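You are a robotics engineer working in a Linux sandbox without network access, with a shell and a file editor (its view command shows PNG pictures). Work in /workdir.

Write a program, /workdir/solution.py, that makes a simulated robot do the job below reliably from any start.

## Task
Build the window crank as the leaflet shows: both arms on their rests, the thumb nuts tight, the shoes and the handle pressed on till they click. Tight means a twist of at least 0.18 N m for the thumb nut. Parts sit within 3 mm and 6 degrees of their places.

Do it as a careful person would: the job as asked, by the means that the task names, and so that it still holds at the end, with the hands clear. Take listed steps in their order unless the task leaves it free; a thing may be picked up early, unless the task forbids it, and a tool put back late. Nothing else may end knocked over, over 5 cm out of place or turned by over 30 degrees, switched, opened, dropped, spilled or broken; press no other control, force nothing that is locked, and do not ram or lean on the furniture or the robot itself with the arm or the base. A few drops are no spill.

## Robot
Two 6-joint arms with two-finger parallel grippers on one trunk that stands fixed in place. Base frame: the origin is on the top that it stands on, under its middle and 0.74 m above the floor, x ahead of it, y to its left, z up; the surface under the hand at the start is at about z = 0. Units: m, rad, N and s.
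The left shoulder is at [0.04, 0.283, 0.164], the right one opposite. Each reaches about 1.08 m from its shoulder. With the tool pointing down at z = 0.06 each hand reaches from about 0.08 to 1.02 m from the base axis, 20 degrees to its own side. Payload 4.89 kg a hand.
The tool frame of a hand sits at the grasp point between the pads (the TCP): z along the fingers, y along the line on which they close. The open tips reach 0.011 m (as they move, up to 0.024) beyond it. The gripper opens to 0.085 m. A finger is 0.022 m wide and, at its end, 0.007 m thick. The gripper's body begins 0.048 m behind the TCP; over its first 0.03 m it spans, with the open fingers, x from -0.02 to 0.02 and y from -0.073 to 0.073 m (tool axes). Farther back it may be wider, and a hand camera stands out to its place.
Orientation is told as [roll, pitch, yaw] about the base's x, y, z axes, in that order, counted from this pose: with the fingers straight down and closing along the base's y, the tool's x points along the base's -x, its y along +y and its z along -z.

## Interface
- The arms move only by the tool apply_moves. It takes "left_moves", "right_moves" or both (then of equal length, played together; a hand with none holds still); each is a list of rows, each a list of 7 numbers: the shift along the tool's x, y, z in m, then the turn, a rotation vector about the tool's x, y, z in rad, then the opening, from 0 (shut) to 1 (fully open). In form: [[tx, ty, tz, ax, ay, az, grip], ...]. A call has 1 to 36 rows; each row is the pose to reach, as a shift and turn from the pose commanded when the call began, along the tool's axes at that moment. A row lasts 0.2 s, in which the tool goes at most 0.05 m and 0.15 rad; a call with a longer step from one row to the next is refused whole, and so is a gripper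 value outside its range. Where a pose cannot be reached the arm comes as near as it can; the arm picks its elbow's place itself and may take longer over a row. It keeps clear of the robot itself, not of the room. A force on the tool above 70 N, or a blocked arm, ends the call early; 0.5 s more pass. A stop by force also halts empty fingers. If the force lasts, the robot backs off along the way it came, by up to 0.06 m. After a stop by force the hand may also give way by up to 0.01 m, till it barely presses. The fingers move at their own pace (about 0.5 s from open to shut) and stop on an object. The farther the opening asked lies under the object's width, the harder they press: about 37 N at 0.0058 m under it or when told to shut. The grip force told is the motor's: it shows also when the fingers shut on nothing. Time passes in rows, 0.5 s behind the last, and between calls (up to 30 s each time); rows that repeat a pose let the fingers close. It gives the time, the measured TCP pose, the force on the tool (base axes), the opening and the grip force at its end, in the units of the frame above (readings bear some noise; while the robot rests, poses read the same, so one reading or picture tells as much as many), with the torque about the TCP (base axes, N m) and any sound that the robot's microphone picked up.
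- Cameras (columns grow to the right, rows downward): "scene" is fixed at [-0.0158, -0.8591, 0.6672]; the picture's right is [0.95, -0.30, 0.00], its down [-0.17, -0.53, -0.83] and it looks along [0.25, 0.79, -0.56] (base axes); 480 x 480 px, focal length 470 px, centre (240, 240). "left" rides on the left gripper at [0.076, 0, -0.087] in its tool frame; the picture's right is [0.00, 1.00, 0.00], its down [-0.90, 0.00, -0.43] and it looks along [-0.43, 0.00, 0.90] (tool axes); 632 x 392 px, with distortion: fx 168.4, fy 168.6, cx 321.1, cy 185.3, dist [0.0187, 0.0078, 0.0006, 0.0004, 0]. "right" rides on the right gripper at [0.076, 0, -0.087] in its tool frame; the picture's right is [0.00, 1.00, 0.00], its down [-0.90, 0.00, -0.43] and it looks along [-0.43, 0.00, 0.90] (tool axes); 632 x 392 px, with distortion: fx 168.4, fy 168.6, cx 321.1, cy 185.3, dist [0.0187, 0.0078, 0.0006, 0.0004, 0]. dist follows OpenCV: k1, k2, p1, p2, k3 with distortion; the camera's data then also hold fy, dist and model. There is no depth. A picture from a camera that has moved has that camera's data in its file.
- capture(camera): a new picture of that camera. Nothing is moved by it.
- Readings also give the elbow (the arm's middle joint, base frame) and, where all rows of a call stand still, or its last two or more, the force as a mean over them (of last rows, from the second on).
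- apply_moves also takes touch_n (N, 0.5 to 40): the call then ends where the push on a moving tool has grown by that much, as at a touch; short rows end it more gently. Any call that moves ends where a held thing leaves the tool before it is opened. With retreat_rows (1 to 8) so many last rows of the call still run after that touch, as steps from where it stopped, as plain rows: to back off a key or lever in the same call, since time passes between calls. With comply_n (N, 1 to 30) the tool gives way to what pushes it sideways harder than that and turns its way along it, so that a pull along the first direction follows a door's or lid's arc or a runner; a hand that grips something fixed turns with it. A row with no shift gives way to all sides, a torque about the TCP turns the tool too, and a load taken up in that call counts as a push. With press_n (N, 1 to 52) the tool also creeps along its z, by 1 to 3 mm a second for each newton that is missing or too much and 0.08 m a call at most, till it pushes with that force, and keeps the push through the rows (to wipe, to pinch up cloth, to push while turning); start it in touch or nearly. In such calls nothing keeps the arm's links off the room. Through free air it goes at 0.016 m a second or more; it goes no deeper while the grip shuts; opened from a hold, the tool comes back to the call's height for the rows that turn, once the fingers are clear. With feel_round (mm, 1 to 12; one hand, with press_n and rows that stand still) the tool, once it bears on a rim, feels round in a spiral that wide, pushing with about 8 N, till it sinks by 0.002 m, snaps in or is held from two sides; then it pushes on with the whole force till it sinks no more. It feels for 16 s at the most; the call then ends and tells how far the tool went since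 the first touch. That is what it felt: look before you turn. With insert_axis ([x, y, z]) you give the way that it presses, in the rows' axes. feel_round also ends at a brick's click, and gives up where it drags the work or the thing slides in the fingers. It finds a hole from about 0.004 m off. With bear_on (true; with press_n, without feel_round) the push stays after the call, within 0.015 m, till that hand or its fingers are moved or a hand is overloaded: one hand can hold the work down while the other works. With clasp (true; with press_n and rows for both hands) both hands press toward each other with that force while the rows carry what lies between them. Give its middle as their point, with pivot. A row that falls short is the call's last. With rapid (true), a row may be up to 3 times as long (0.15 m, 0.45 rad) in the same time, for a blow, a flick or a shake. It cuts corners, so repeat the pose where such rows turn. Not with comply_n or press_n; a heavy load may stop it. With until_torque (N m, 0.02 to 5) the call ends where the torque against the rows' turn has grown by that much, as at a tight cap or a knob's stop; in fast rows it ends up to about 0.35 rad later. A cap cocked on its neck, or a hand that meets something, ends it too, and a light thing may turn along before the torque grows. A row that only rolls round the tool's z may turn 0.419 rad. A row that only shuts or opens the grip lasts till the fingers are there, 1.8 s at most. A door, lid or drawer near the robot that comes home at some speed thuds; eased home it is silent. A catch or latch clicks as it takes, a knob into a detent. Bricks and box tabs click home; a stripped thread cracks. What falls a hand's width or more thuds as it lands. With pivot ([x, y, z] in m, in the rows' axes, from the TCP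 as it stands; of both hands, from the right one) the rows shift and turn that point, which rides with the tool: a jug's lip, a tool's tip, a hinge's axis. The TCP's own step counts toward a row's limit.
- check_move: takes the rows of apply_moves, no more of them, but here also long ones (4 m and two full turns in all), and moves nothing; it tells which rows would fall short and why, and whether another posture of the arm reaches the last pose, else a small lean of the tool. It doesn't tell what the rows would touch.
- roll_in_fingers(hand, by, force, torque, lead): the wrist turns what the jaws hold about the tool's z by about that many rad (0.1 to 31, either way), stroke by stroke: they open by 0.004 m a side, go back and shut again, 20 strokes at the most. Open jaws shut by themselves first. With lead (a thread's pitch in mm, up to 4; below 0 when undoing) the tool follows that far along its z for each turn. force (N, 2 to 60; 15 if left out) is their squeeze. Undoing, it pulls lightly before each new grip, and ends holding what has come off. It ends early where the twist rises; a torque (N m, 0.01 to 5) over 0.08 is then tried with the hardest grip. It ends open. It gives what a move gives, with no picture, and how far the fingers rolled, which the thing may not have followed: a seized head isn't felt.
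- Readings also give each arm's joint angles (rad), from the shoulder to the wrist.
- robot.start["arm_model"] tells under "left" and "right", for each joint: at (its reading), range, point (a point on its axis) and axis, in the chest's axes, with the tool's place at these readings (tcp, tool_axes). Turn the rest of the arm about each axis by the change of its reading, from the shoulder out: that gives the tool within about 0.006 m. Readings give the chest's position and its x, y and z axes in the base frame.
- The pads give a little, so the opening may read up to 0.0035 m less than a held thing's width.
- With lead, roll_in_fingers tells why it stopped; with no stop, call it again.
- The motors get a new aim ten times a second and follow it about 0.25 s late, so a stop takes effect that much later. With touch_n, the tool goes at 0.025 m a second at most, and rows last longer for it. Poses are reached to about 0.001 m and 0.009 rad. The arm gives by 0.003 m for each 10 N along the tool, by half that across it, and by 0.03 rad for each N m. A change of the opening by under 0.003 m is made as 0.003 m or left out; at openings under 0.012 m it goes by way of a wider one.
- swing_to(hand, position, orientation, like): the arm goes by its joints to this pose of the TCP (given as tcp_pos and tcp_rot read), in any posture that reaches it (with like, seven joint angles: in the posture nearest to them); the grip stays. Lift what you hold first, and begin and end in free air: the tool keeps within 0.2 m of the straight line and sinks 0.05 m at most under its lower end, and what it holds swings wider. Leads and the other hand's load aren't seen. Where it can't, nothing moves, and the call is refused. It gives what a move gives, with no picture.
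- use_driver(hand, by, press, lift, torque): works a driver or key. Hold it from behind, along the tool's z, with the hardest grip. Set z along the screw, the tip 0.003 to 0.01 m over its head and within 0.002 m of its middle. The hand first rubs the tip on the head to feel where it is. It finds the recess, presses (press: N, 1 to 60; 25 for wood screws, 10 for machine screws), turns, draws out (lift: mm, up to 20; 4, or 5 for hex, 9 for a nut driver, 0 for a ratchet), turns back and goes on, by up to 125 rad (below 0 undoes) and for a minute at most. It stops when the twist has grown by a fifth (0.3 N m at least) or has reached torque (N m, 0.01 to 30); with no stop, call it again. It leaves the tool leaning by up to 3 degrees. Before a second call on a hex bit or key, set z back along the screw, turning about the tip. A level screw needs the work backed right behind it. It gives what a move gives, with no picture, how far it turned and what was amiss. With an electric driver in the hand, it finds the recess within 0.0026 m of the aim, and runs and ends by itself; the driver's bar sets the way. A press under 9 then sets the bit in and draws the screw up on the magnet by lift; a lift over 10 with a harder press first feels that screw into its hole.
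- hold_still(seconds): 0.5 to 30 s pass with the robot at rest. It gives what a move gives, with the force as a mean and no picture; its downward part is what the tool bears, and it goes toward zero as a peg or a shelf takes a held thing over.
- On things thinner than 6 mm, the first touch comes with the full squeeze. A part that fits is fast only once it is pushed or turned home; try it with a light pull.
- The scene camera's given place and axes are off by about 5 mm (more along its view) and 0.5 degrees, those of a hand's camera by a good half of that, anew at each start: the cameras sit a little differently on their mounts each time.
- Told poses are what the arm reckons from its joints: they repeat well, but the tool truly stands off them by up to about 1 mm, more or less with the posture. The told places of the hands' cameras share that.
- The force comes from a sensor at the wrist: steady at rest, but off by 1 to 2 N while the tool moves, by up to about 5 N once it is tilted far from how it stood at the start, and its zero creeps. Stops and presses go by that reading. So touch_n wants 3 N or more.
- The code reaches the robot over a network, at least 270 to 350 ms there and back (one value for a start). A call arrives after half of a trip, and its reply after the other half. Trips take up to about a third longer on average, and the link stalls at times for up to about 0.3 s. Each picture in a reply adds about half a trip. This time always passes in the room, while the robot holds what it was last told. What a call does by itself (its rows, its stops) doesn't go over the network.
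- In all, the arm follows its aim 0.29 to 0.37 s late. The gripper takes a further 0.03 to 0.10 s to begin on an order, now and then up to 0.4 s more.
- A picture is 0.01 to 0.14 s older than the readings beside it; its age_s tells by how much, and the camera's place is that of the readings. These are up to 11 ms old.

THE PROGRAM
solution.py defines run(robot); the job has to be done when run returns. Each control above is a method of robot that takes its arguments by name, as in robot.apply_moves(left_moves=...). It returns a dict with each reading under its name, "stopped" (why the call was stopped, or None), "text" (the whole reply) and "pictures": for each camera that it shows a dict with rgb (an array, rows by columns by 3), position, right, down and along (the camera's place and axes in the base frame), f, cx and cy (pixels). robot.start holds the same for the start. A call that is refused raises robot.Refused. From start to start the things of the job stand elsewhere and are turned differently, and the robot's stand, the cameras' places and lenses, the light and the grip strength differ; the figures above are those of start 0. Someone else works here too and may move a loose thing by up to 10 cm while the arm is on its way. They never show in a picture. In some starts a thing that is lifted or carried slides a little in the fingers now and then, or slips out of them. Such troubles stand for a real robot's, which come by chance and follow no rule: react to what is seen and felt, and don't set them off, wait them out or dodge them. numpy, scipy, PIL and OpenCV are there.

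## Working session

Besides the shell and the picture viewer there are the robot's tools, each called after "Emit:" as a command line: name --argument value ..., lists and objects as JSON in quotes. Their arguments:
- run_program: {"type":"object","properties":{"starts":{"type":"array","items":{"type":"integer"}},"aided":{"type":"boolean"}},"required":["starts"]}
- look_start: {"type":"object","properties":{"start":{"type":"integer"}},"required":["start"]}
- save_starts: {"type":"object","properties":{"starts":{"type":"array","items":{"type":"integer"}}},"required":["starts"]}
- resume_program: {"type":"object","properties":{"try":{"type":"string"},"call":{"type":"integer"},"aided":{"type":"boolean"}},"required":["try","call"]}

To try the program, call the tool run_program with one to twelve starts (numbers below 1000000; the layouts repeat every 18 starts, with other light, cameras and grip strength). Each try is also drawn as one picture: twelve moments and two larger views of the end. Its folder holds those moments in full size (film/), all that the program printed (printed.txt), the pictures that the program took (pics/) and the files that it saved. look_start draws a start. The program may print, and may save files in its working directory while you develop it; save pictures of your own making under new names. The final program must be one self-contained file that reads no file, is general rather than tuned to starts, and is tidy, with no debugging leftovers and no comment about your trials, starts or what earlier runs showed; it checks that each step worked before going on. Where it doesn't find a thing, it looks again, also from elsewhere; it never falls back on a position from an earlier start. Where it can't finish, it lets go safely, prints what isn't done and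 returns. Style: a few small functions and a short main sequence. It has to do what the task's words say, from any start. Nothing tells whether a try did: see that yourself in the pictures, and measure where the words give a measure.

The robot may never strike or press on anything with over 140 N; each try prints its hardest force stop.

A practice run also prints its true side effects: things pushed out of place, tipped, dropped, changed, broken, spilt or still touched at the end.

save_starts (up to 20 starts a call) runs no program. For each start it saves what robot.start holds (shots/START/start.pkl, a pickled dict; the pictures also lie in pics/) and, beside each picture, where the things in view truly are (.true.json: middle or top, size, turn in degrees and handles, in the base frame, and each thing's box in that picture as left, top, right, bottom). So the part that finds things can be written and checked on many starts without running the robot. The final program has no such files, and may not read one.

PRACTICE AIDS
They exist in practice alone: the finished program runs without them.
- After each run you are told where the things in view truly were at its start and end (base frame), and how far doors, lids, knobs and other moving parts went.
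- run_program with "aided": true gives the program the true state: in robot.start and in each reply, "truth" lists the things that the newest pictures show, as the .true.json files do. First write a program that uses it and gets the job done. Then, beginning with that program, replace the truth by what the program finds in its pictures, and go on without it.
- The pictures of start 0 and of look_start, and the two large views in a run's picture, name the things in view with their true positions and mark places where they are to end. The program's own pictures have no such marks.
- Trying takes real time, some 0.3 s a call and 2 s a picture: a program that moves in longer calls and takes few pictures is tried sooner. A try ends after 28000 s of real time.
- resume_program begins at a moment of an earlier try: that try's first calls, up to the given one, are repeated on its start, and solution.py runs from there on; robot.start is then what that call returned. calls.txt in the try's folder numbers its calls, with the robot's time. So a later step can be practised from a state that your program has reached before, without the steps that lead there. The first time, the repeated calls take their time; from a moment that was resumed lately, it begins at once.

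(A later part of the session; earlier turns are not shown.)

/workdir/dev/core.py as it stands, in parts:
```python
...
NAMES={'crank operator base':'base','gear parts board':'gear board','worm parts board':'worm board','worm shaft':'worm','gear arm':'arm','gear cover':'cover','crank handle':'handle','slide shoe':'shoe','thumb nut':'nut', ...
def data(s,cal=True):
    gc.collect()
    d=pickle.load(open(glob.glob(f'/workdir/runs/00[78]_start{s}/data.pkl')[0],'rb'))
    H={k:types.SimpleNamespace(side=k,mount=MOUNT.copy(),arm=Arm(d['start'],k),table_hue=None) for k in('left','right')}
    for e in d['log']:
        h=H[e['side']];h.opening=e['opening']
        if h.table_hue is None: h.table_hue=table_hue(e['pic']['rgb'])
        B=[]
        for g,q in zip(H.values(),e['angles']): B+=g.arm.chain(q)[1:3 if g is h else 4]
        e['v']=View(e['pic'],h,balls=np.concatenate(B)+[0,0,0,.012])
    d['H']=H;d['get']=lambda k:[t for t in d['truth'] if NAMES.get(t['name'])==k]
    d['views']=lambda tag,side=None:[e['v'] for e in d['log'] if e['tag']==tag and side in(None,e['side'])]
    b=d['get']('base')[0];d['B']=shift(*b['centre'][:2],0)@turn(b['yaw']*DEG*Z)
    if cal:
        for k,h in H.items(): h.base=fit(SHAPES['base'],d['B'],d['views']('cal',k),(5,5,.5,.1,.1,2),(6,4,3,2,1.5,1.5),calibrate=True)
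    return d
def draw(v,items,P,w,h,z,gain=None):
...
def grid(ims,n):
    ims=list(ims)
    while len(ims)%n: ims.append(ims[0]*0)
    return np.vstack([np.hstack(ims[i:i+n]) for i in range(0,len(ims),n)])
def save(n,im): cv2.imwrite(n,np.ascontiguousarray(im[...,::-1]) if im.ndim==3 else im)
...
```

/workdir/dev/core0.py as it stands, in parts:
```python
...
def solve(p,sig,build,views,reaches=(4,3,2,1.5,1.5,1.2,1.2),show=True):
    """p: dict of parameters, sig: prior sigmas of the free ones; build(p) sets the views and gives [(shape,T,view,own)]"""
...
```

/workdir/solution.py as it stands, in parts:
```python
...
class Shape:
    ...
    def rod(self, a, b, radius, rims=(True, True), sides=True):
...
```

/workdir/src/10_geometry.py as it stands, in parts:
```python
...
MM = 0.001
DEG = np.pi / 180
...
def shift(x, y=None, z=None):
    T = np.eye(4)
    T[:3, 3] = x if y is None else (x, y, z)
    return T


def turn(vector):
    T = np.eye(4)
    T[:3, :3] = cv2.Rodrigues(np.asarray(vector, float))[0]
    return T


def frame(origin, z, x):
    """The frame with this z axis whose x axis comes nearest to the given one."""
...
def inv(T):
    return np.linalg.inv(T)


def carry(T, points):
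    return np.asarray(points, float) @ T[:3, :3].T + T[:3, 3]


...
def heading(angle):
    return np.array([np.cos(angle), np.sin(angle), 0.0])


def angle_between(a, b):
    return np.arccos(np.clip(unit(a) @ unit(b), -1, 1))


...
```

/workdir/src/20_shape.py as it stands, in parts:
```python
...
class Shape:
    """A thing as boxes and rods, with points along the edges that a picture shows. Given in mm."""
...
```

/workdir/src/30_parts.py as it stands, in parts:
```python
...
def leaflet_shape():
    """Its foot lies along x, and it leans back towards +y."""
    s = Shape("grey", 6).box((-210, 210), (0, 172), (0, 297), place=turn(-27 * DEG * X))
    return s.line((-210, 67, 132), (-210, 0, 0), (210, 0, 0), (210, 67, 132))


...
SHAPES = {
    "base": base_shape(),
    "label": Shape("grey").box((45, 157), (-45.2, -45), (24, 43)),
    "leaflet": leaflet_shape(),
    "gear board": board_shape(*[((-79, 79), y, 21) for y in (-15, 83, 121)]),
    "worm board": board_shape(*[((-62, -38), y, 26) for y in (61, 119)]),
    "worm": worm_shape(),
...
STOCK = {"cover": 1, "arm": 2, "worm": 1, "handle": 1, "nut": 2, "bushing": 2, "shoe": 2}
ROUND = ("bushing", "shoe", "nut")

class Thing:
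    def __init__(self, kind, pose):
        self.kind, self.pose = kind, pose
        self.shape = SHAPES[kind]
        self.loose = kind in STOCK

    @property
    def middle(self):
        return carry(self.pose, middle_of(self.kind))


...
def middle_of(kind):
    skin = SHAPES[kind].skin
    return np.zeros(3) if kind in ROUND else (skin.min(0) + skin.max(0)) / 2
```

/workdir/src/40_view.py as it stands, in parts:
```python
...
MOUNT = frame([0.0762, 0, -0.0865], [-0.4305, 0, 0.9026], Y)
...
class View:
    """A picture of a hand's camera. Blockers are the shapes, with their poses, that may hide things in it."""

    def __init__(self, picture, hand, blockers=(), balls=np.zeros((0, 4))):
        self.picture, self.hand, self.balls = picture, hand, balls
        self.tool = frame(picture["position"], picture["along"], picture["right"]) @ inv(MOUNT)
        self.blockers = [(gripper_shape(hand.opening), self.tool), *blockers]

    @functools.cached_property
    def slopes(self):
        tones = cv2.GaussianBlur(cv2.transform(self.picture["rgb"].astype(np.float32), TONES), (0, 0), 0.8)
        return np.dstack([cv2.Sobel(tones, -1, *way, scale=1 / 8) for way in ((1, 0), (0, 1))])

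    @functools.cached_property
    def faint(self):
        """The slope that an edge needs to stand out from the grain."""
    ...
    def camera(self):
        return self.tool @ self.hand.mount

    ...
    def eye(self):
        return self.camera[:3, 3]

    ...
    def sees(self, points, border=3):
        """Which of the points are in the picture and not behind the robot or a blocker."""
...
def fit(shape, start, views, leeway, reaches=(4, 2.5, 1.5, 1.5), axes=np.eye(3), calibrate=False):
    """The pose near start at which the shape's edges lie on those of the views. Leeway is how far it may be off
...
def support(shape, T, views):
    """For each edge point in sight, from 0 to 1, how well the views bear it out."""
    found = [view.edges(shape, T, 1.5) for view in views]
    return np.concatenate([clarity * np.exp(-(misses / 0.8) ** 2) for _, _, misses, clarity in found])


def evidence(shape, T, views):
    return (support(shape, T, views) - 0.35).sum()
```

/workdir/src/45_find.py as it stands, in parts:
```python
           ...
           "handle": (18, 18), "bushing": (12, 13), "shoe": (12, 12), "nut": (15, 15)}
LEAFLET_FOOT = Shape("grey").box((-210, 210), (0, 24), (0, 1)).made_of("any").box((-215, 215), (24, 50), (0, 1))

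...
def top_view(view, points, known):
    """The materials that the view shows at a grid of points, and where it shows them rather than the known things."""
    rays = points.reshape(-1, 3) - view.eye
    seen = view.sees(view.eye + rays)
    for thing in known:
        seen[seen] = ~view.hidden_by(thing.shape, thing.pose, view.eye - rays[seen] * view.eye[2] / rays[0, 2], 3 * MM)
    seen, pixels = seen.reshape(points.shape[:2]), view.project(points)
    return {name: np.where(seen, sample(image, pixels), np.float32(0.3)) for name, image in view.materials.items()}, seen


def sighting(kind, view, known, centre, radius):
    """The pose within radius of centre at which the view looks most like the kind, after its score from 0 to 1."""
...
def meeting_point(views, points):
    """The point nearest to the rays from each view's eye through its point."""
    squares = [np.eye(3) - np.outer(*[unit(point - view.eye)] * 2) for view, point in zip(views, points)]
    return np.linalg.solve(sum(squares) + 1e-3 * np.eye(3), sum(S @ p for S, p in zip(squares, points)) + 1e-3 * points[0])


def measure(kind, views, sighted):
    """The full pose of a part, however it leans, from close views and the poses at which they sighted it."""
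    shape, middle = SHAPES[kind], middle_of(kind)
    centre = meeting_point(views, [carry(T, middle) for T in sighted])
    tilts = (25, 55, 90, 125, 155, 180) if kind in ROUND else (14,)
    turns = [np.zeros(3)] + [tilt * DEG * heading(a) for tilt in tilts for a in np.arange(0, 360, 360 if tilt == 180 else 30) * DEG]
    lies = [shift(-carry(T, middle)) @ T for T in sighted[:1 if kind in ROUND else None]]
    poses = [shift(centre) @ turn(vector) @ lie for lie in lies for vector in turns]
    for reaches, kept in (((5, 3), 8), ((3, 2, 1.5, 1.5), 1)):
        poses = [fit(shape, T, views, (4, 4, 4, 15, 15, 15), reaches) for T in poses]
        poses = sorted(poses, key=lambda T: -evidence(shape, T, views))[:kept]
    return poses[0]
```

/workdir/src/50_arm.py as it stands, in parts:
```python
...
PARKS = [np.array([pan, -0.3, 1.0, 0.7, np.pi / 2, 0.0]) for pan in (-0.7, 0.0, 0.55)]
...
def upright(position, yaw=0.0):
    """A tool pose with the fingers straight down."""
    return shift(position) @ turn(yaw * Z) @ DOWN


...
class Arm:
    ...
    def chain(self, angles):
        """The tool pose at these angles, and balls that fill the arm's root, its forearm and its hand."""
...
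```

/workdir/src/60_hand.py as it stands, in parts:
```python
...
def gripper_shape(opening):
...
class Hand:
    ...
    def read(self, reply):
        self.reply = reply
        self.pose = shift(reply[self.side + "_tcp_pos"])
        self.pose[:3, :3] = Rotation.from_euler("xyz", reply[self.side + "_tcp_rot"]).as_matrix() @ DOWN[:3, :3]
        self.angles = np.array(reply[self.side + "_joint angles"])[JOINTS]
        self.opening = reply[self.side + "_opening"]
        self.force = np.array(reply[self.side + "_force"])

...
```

```bash
cd /workdir; cat > /tmp/l.py <<'E'
exec(open('/workdir/dev/core.py').read())
d=data(20)
ims=[]
for v in d['views']('cal','right')[:4]+d['views']('board')[1:3]:
    rgb=v.picture['rgb'];ims.append(np.clip(rgb*min(2,110/np.median(rgb[:200])),0,255).astype(np.uint8)[::-1,::-1])
save('/tmp/a.png',grid(ims,2))
E
./py /tmp/l.py; ls runs/00[2-6]*/ runs/00[2-6]*/pics | head -80
```

```text
runs/002_start1/:
pics

runs/002_start1/pics:
000_left.json
000_left.png
000_right.json
000_right.png
000_scene.json
000_scene.png

runs/003_start0/:
calls.txt
film
film.png
leaf0.pkl
leaf1.pkl
leaf10.pkl
leaf11.pkl
leaf2.pkl
leaf3.pkl
leaf4.pkl
leaf5.pkl
leaf6.pkl
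leaf7.pkl
leaf8.pkl
leaf9.pkl
pics
printed.txt
solution.py

runs/003_start0/pics:
000_left.json
000_left.png
000_right.json
000_right.png
000_scene.json
000_scene.png
005_right.json
005_right.png
007_right.json
007_right.png
009_right.json
009_right.png
012_right.json
012_right.png
014_right.json
014_right.png
017_right.json
017_right.png
019_right.json
019_right.png
021_right.json
021_right.png
024_right.json
024_right.png
026_right.json
026_right.png
028_right.json
028_right.png
031_right.json
031_right.png

runs/004_start0/:
b0.pkl
b1.pkl
b2.pkl
b3.pkl
b4.pkl
b5.pkl
c0.pkl
c1.pkl
calls.txt
film
film.png
g0.pkl
g1.pkl
g2.pkl
g3.pkl
g4.pkl
```

View /tmp/a.png

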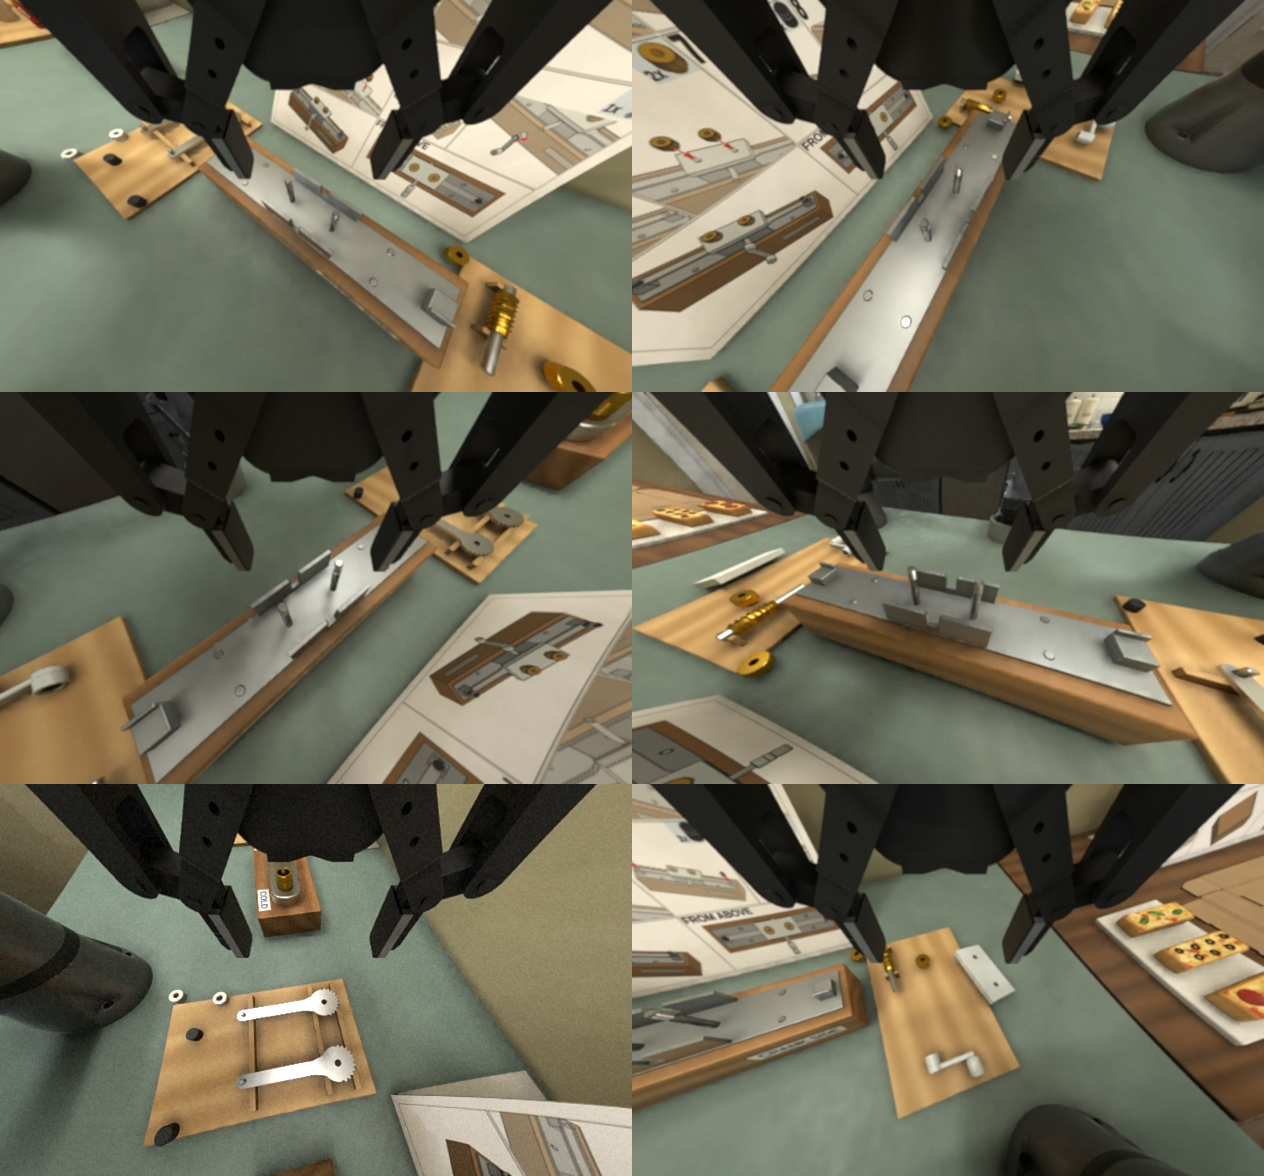

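```bash
cd /workdir; ls -la /tmp/*.png runs/00[456]_start0/ | head -90; cat dev/probe_h.py | head -30
```

```text
-rw-r--r-- 1 agent agent 2014228 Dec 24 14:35 /tmp/a.png
-rw-r--r-- 1 agent agent 1575168 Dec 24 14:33 /tmp/a18.png
-rw-r--r-- 1 agent agent 1656622 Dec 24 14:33 /tmp/a27.png
-rw-r--r-- 1 agent agent  547857 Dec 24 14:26 /tmp/a31.png
-rw-r--r-- 1 agent agent 1028660 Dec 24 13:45 /tmp/b.png
-rw-r--r-- 1 agent agent  899133 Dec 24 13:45 /tmp/bushing.png
-rw-r--r-- 1 agent agent 1146827 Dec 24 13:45 /tmp/c.png
-rw-r--r-- 1 agent agent 2823003 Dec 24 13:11 /tmp/m0.png
-rw-r--r-- 1 agent agent 2083111 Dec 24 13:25 /tmp/m1.png
-rw-r--r-- 1 agent agent  789360 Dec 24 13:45 /tmp/slide_shoe.png
-rw-r--r-- 1 agent agent  952410 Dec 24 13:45 /tmp/thumb_nut.png

runs/004_start0/:
total 16512
drwxr-xr-x  4 agent agent    4096 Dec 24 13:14 .
drwxr-xr-x 25 agent agent    4096 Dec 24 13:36 ..
-rw-r--r--  1 agent agent  745717 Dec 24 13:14 b0.pkl
-rw-r--r--  1 agent agent  745717 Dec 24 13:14 b1.pkl
-rw-r--r--  1 agent agent  745717 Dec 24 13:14 b2.pkl
-rw-r--r--  1 agent agent  745965 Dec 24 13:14 b3.pkl
-rw-r--r--  1 agent agent  745841 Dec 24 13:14 b4.pkl
-rw-r--r--  1 agent agent  745717 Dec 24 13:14 b5.pkl
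-rw-r--r--  1 agent agent  745596 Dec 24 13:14 c0.pkl
-rw-r--r--  1 agent agent  745596 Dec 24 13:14 c1.pkl
-rw-r--r--  1 agent agent    1022 Jan  1  1970 calls.txt
drwxr-xr-x  2 agent agent    4096 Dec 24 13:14 film
-rw-r--r--  1 agent agent 1135134 Jan  1  1970 film.png
-rw-r--r--  1 agent agent  745964 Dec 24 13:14 g0.pkl
-rw-r--r--  1 agent agent  745716 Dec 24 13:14 g1.pkl
-rw-r--r--  1 agent agent  745716 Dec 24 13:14 g2.pkl
-rw-r--r--  1 agent agent  745964 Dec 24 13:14 g3.pkl
-rw-r--r--  1 agent agent  745715 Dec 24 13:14 g4.pkl
-rw-r--r--  1 agent agent  745717 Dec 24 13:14 h0.pkl
-rw-r--r--  1 agent agent  745717 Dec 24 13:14 h1.pkl
-rw-r--r--  1 agent agent  745717 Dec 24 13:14 n0.pkl
drwxr-xr-x  2 agent agent    4096 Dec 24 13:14 pics
-rw-r--r--  1 agent agent    3399 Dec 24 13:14 printed.txt
-rw-r--r--  1 agent agent  745839 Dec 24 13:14 s0.pkl
-rw-r--r--  1 agent agent    3106 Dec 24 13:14 solution.py
-rw-r--r--  1 agent agent  745717 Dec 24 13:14 w0.pkl
-rw-r--r--  1 agent agent  745717 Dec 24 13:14 w1.pkl
-rw-r--r--  1 agent agent  745717 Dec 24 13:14 w2.pkl
-rw-r--r--  1 agent agent  745717 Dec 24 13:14 w3.pkl

runs/005_start0/:
total 1076
drwxr-xr-x  4 agent agent    4096 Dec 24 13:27 .
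drwxr-xr-x 25 agent agent    4096 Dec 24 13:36 ..
-rw-r--r--  1 agent agent     927 Jan  1  1970 calls.txt
drwxr-xr-x  2 agent agent    4096 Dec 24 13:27 film
-rw-r--r--  1 agent agent 1056642 Jan  1  1970 film.png
drwxr-xr-x  2 agent agent    4096 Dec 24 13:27 pics
-rw-r--r--  1 agent agent    4502 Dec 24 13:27 printed.txt
-rw-r--r--  1 agent agent   12952 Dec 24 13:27 solution.py

runs/006_start0/:
total 3292
drwxr-xr-x  4 agent agent    4096 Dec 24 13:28 .
drwxr-xr-x 25 agent agent    4096 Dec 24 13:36 ..
-rw-r--r--  1 agent agent    2109 Jan  1  1970 calls.txt
drwxr-xr-x  2 agent agent    4096 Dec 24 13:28 film
-rw-r--r--  1 agent agent 1116446 Jan  1  1970 film.png
-rw-r--r--  1 agent agent 2210795 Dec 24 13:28 log.pkl
drwxr-xr-x  2 agent agent    4096 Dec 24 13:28 pics
-rw-r--r--  1 agent agent    1224 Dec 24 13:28 printed.txt
-rw-r--r--  1 agent agent   12832 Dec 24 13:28 solution.py
import pickle
def tp(d,s):
    T=shift(d[s+'_tcp_pos']);T[:3,:3]=Rotation.from_euler('xyz',d[s+'_tcp_rot']).as_matrix();return T@DOWN
class H:
    def __init__(s,robot,side): s.r=robot;s.side=side;s.arm=Arm(robot.start,side);s.T=tp(robot.start,side);s.g=1.0
    def rows(s,Ts): return [[*map(float,(inv(s.T)@T)[:3,3]),*map(float,rotvec(inv(s.T)@T)),s.g] for T in Ts]
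    def run(s,Ts,**k):
        for i in range(0,len(Ts),20):
            d=s.r.apply_moves(**{s.side+'_moves':s.rows(Ts[i:i+20])},**k);s.T=tp(d,s.side);s.d=d
            if d['stopped']:print('STOP',d['stopped'])
        return d
    def line(s,T,**k):
        d=difference(T,s.T);n=int(max(1,np.ceil(np.linalg.norm(d[:3])/.045),np.ceil(np.linalg.norm(d[3:])/.14)))
        return s.run([nudged(s.T,d*i/n) for i in range(1,n+1)],**k)
    def joints(s,q):
        q0=s.arm.solve(s.T);n=1
        while True:
            Ts=[s.arm.chain(x)[0] for x in np.linspace(q0,q,n+1)]
            D=np.array([difference(b,a) for a,b in zip(Ts,Ts[1:])])
            if np.linalg.norm(D[:,:3],axis=1).max()<.045 and np.linalg.norm(D[:,3:],axis=1).max()<.14:break
            n+=1
        return s.run(Ts[1:])
    def check(s,T): return s.r.check_move(**{s.side+'_moves':s.rows([T])})
```

```bash
cd /workdir; cat > /tmp/l.py <<'E'
exec(open('/workdir/dev/core.py').read())
import os
ims=[]
for f in sorted(glob.glob('runs/003_start0/pics/0[0-9][0-9]_right.png'))[1:]:
    ims.append(cv2.imread(f)[::-1,::-1,::-1])
print(len(ims))
save('/tmp/a.png',grid(ims,3))
E
./py /tmp/l.py
```

```text
12
```

View /tmp/a.png

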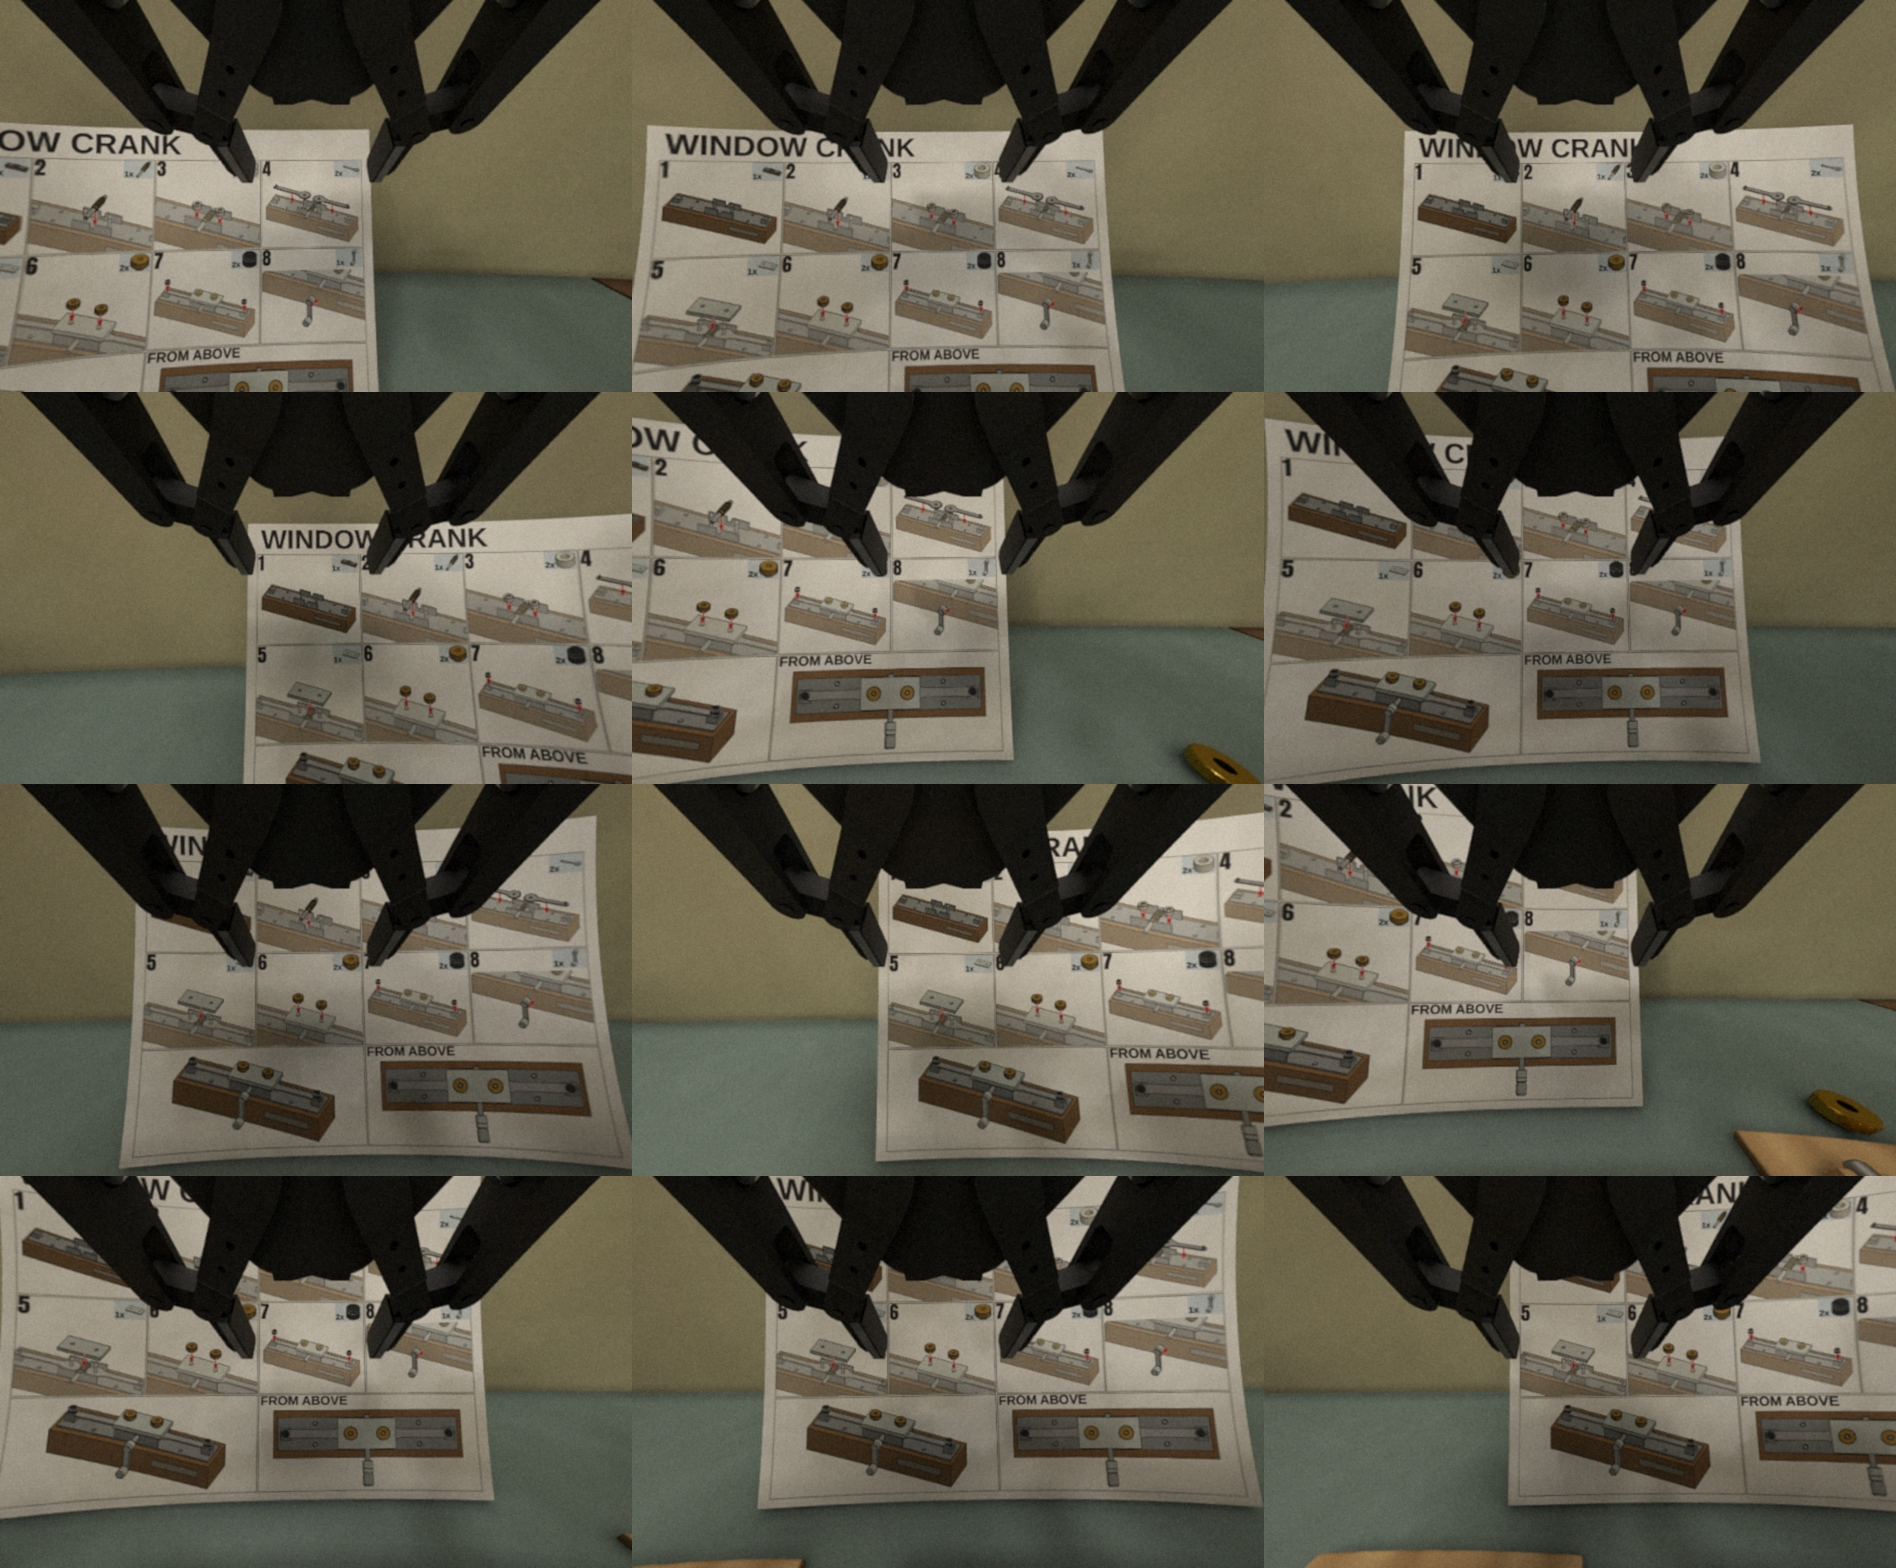

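```bash
cd /workdir; cat runs/008_start27/calls.txt | head -12; cat runs/008_start27/printed.txt | cut -c1-400 | head -20; cat > /tmp/l.py <<'E'
exec(open('/workdir/dev/core.py').read())
d=data(20,False)
st=d['start'];print(st.keys());print(st['text'][:1500] if 'text' in st else None)
a=d['H']['right'].arm
print(a.root,a.offsets,a.upper,a.fore,a.wrist,a.tool,a.limits)
for p in PARKS: print(a.chain(p)[0][:3,3])
t=time.time()
for i in range(200): a.chain(PARKS[0])
print((time.time()-t)/200)
T=upright([.3,-.2,.1]);t=time.time()
for i in range(200): a.solve(T)
print((time.time()-t)/200)
E
./py /tmp/l.py
```

```text
1 1.2 s apply_moves
2 2.3 s apply_moves
3 7.2 s apply_moves
4 11.5 s apply_moves
5 11.8 s capture
6 15.3 s apply_moves
7 15.6 s capture
8 18.5 s apply_moves
9 22.2 s apply_moves
10 22.5 s capture
11 26.0 s apply_moves
12 26.3 s capture
38 21
dict_keys(['stopped', 'text', 'clock', 'left_tcp_pos', 'left_tcp_rot', 'left_force', 'left_wrist_torque', 'left_opening', 'left_grip_force', 'left_joint angles', 'left_elbow', 'right_tcp_pos', 'right_tcp_rot', 'right_force', 'right_wrist_torque', 'right_opening', 'right_grip_force', 'right_joint angles', 'right_elbow', 'chest position', 'chest axes', 'truth', 'pictures', 'arm_model'])
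clock: 0.0
left_tcp_pos: [0.5302, 0.183, 0.3716]
left_tcp_rot: [0.0, 0.002, 0.0]
left_force: [0.0, 0.0, 0.0]
left_wrist_torque: [0.0, 0.0, 0.0]
left_opening: 0.0853
left_grip_force: 0.1
left_joint angles: [0.209, 0.044, 0.0, 1.463, 1.504, 1.571, 0.209]
left_elbow: [0.0761, 0.409, 0.5889]
right_tcp_pos: [0.6039, -0.2999, 0.2819]
right_tcp_rot: [0.0, 0.0, 0.002]
right_force: [0.0, 0.0, 0.0]
right_wrist_torque: [0.0, 0.0, 0.0]
right_opening: 0.0853
right_grip_force: 0.1
right_joint angles: [-0.026, 0.126, 0.0, 1.602, 1.728, 1.571, -0.026]
right_elbow: [0.114, -0.414, 0.5861]
chest position: [0.0, -0.0002, 0.164]
chest axes: [[1.0, 0.0004, 0.0], [-0.0004, 1.0, 0.0], [0.0, 0.0, 1.0]]
[ 0.06 -0.42  0.16] [0.   0.14 0.01 0.01 0.13 0.13] 0.4250737039264961 0.39198629930963935 0.09994382552422756 0.24209000652040763 [[-2.93  2.93]
 [-1.62  1.91]
 [ 0.07  2.82]
 [-1.11  4.72]
 [-2.93  2.93]
 [-3.01  3.01]]
[ 0.32 -0.46  0.63]
[ 0.29 -0.29  0.63]
[ 0.18 -0.19  0.63]
0.0003082811832427979
7.549405097961425e-05
```

```bash
cd /workdir; mkdir -p old; cp -r src old/src1; python3 - <<'E'
import re
def sub(f,a,b):
    s=open(f).read();assert a in s,(f,a);open(f,'w').write(s.replace(a,b))
sub('src/30_parts.py','''class Thing:
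    def __init__(self, kind, pose):
        self.kind, self.pose = kind, pose
        self.shape = SHAPES[kind]
        self.loose = kind in STOCK

''','''class Thing:
    """Something on the bench. A part that has been built in has a seat: its pose in the base's frame."""

    def __init__(self, kind, pose):
        self.kind, self.pose, self.seat = kind, pose, None
        self.shape = SHAPES[kind]

''')
sub('src/30_parts.py','''    "leaflet": leaflet_shape(),
''','''    "leaflet": leaflet_shape(),
    "foot": Shape().rod((0, 0, 0), (0, 0, 30), 76),
''')
sub('src/40_view.py','''    """A picture of a hand's camera. Blockers are the shapes, with their poses, that may hide things in it."""

    def __init__(self, picture, hand, blockers=(), balls=np.zeros((0, 4))):
        self.picture, self.hand, self.balls = picture, hand, balls
        self.tool = frame(picture["position"], picture["along"], picture["right"]) @ inv(MOUNT)
        self.blockers = [(gripper_shape(hand.opening), self.tool), *blockers]
''','''    """A picture of a hand's camera, with the balls that fill the robot's arms at that moment."""

    def __init__(self, picture, hand, balls):
        self.picture, self.hand, self.balls = picture, hand, balls
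        self.tool = frame(picture["position"], picture["along"], picture["right"]) @ inv(MOUNT)
        self.blockers = [(gripper_shape(hand.opening), self.tool)]

    def among(self, things):
        """Names the things that may hide what is looked for next."""
        self.blockers[1:] = [(thing.shape, thing.pose) for thing in things if "board" not in thing.kind]
        return self
''')
sub('src/45_find.py','''    seen = view.sees(view.eye + rays)
''','''    seen = view.among(()).sees(view.eye + rays)
''')
s=open('src/45_find.py').read()
s=s[:s.index('def measure(')]+'''def refined(shape, poses, views, tilt):
    """The best of the poses after fitting, each free to tilt by about so many degrees."""
    for reaches, kept in (((5, 3), 8), ((3, 2, 1.5, 1.5), 1)):
        poses = [fit(shape, T, views, (4, 4, 4, tilt, tilt, 15), reaches) for T in poses]
        poses = sorted(poses, key=lambda T: -evidence(shape, T, views))[:kept]
    return poses[0]


def measure(kind, views, sighted):
    """The full pose of a part from close views and the poses at which they sighted it. A part is taken to lie
    level, on the table or on its board, unless the views speak clearly for a lean."""
    shape, middle = SHAPES[kind], middle_of(kind)
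    centre = shift(meeting_point(views, [carry(T, middle) for T in sighted]))
    lies = [turn(np.pi * X), np.eye(4)] if kind in ROUND else [shift(-carry(T, middle)) @ T for T in sighted]
    level = refined(shape, [centre @ lie for lie in lies], views, 0.01)
    rest = min(RESTS[kind], key=lambda rest: abs(rest * MM - lowest(shape, level)))
    level = fit(shape, shift(0, 0, rest * MM - lowest(shape, level)) @ level, views, (3, 3, 0.3, 0.01, 0.01, 5))
    tilts = (25, 55, 90, 125, 155) if kind in ROUND else (14,)
    turns = [turn(tilt * DEG * heading(a)) for tilt in tilts for a in np.arange(0, 360, 30) * DEG]
    leaning = refined(shape, [centre @ R @ lie for R in turns for lie in lies[kind in ROUND:]], views, 15)
    gain = (evidence(shape, leaning, views) - evidence(shape, level, views)) / max(len(support(shape, level, views)), 1)
    measure.gain = gain, level, leaning
    return leaning if gain > 0.06 else level


def lowest(shape, T):
    return carry(T, shape.skin)[:, 2].min()
'''
s=s.replace('''LEAFLET_FOOT =''','''# The heights on which each kind can lie level.
RESTS = collections.defaultdict(lambda: (0, 9), worm=(0, 9, 17.2), arm=(0, 9, 21))
LEAFLET_FOOT =''')
open('src/45_find.py','w').write(s)
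sub('dev/core.py',"View(e['pic'],h,balls=np.concatenate(B)+[0,0,0,.012])","View(e['pic'],h,np.concatenate(B)+[0,0,0,.012])")
E
cat > dev/tmeasure.py <<'E'
exec(open('/workdir/dev/core.py').read())
ims=[]
for s in map(int,sys.argv[1:]):
    d=data(s);o=[];t0=time.time()
    for t in d['truth']:
        kind=NAMES.get(t['name']);vs=d['views']((t['name'],tuple(t['centre'])))
        if not vs: continue
        c=np.array(t['centre']);S=[sighting(kind,v,[],c,.03) for v in vs]
        if min(x[0] for x in S)<.3: o.append(f'{kind[:3]} MISS {S[0][0]:.2f} {S[1][0]:.2f}|');continue
        T=measure(kind,vs,[x[1] for x in S]);sh=SHAPES[kind]
        m=carry(T,middle_of(kind) if kind!='nut' else [0,0,-.003]);tilt=angle_between(T[:3,2],Z)/DEG
        tt=t['tilt'] if kind not in('worm','handle') else 0
        e=min(abs(tilt-tt),abs(180-tilt-tt)) if kind in('bushing','handle') else abs(tilt-tt)
        if kind=='worm': e=abs(90-angle_between(T[:3,1],Z)/DEG)
        sup=support(sh,T,vs).mean();sep=angle_between(c-vs[0].eye,c-vs[1].eye)/DEG
        bad=e>5 or np.linalg.norm(m-c)>.0035 or sup<.3
        o.append(f"{'*' if bad else ''}{kind[0]}{tt} {measure.gain[0]*100:.0f}"+(f" e{e:.0f},{np.linalg.norm(m-c)*1e3:.1f},{sup:.2f},s{sep:.0f}" if bad else '')+"|")
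        if bad:
            for v in vs:
                w=50 if kind in ROUND else 170;im=draw(v,[(sh,T)],c,w,w,170/w);cv2.putText(im,f'{s} {kind} {tt} {tilt:.0f}',(2,12),0,.4,(255,255,0));ims.append(im)
    print(s,*o,round(time.time()-t0))
if ims: save('/tmp/a%s.png'%sys.argv[1],grid(ims,8))
E
(./py dev/tmeasure.py 18 19 20 21 22 23 24 25 26 > /tmp/o1 2>&1 &) ; ./py dev/tmeasure.py 27 28 29 30 31 32 33 34 35 > /tmp/o2 2>&1; sleep 8; cat /tmp/o1 /tmp/o2
```

```text
18 bus MISS 0.09 0.02| a0 1| b36 38| a0 1| w0 3| c17 51| n0 3| *n0 7 e13,1.6,0.58,s38| h0 0| *s0 10 e6,1.0,0.64,s63| s0 1| 11
19 b0 -2| a0 1| b38 34| a0 1| w0 0| c0 0| s0 0| n0 1| s0 1| n11 14| h0 -1| 12
20 b0 0| *a0 6 e6,1.6,0.79,s37| a0 5| w0 -0| c19 45| s0 1| n0 1| s0 0| n0 0| h0 0| b0 12| 11
21 b0 -5| a0 1| b0 1| a0 0| w0 1| c0 1| s0 12| n0 3| *s86 43 e8,0.9,0.61,s53| n0 5| h0 -1| 11
22 b0 1| a0 0| b0 2| a0 0| *w0 6 e9,3.9,0.34,s38| c0 0| s0 2| n0 -1| n10 18| h0 0| s0 1| 12
23 *b39 42 e5,6.1,0.64,s1| a0 3| b0 2| a0 1| w0 6| c0 2| n57 23| *s0 4 e0,13.3,0.77,s0| n0 2| h0 0| s0 1| 12
Traceback (most recent call last):
  File "/workdir/dev/tmeasure.py", line 15, in <module>
    sup=support(sh,T,vs).mean();sep=angle_between(c-vs[0].eye,c-vs[1].eye)/DEG
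                                                                ~~^^^
IndexError: list index out of range
27 b0 1| a0 2| b0 1| a0 2| w0 4| c0 0| s0 0| n0 1| *s0 16 e6,1.2,0.73,s42| n52 29| h0 0| 12
28 b40 37| a0 1| *b90 25 e4,3.5,0.41,s63| a0 1| w0 2| c0 0| s0 0| n0 6| s0 1| n0 4| h0 2| 12
29 bus MISS 0.00 0.00| a0 3| b0 1| a0 3| w0 3| c0 0| s0 -0| n0 1| s0 0| n51 34| *h0 18 e12,15.0,0.80,s0| 11
30 b0 -1| a0 0| a0 -0| w0 2| c0 0| s0 2| *n90 9 e53,3.6,0.41,s61| s0 1| n0 1| h0 0| b0 -2| 11
31 b0 -5| a0 0| b0 -1| a0 0| *w0 4 e0,0.9,0.29,s37| c4 21| *s0 52 e22,30.2,0.77,s1| n0 3| s86 26| n0 1| h0 2| 12
32 b0 -0| a0 3| b31 39| a0 3| w0 2| c8 56| s0 2| n0 3| s86 18| h0 0| n50 25| 12
33 b0 -14| a0 2| b0 42| a0 2| w0 5| c0 0| s0 0| n0 1| *s38 27 e18,4.4,0.48,s38| n0 1| h0 1| 12
34 b0 0| a0 0| b38 61| a0 0| w0 -2| c19 44| s0 0| n0 2| s0 1| n0 3| h0 0| 12
35 b0 2| a0 1| b0 -1| a0 0| w0 5| c8 37| s0 0| n0 0| s0 7| n0 1| h0 0| 12
```

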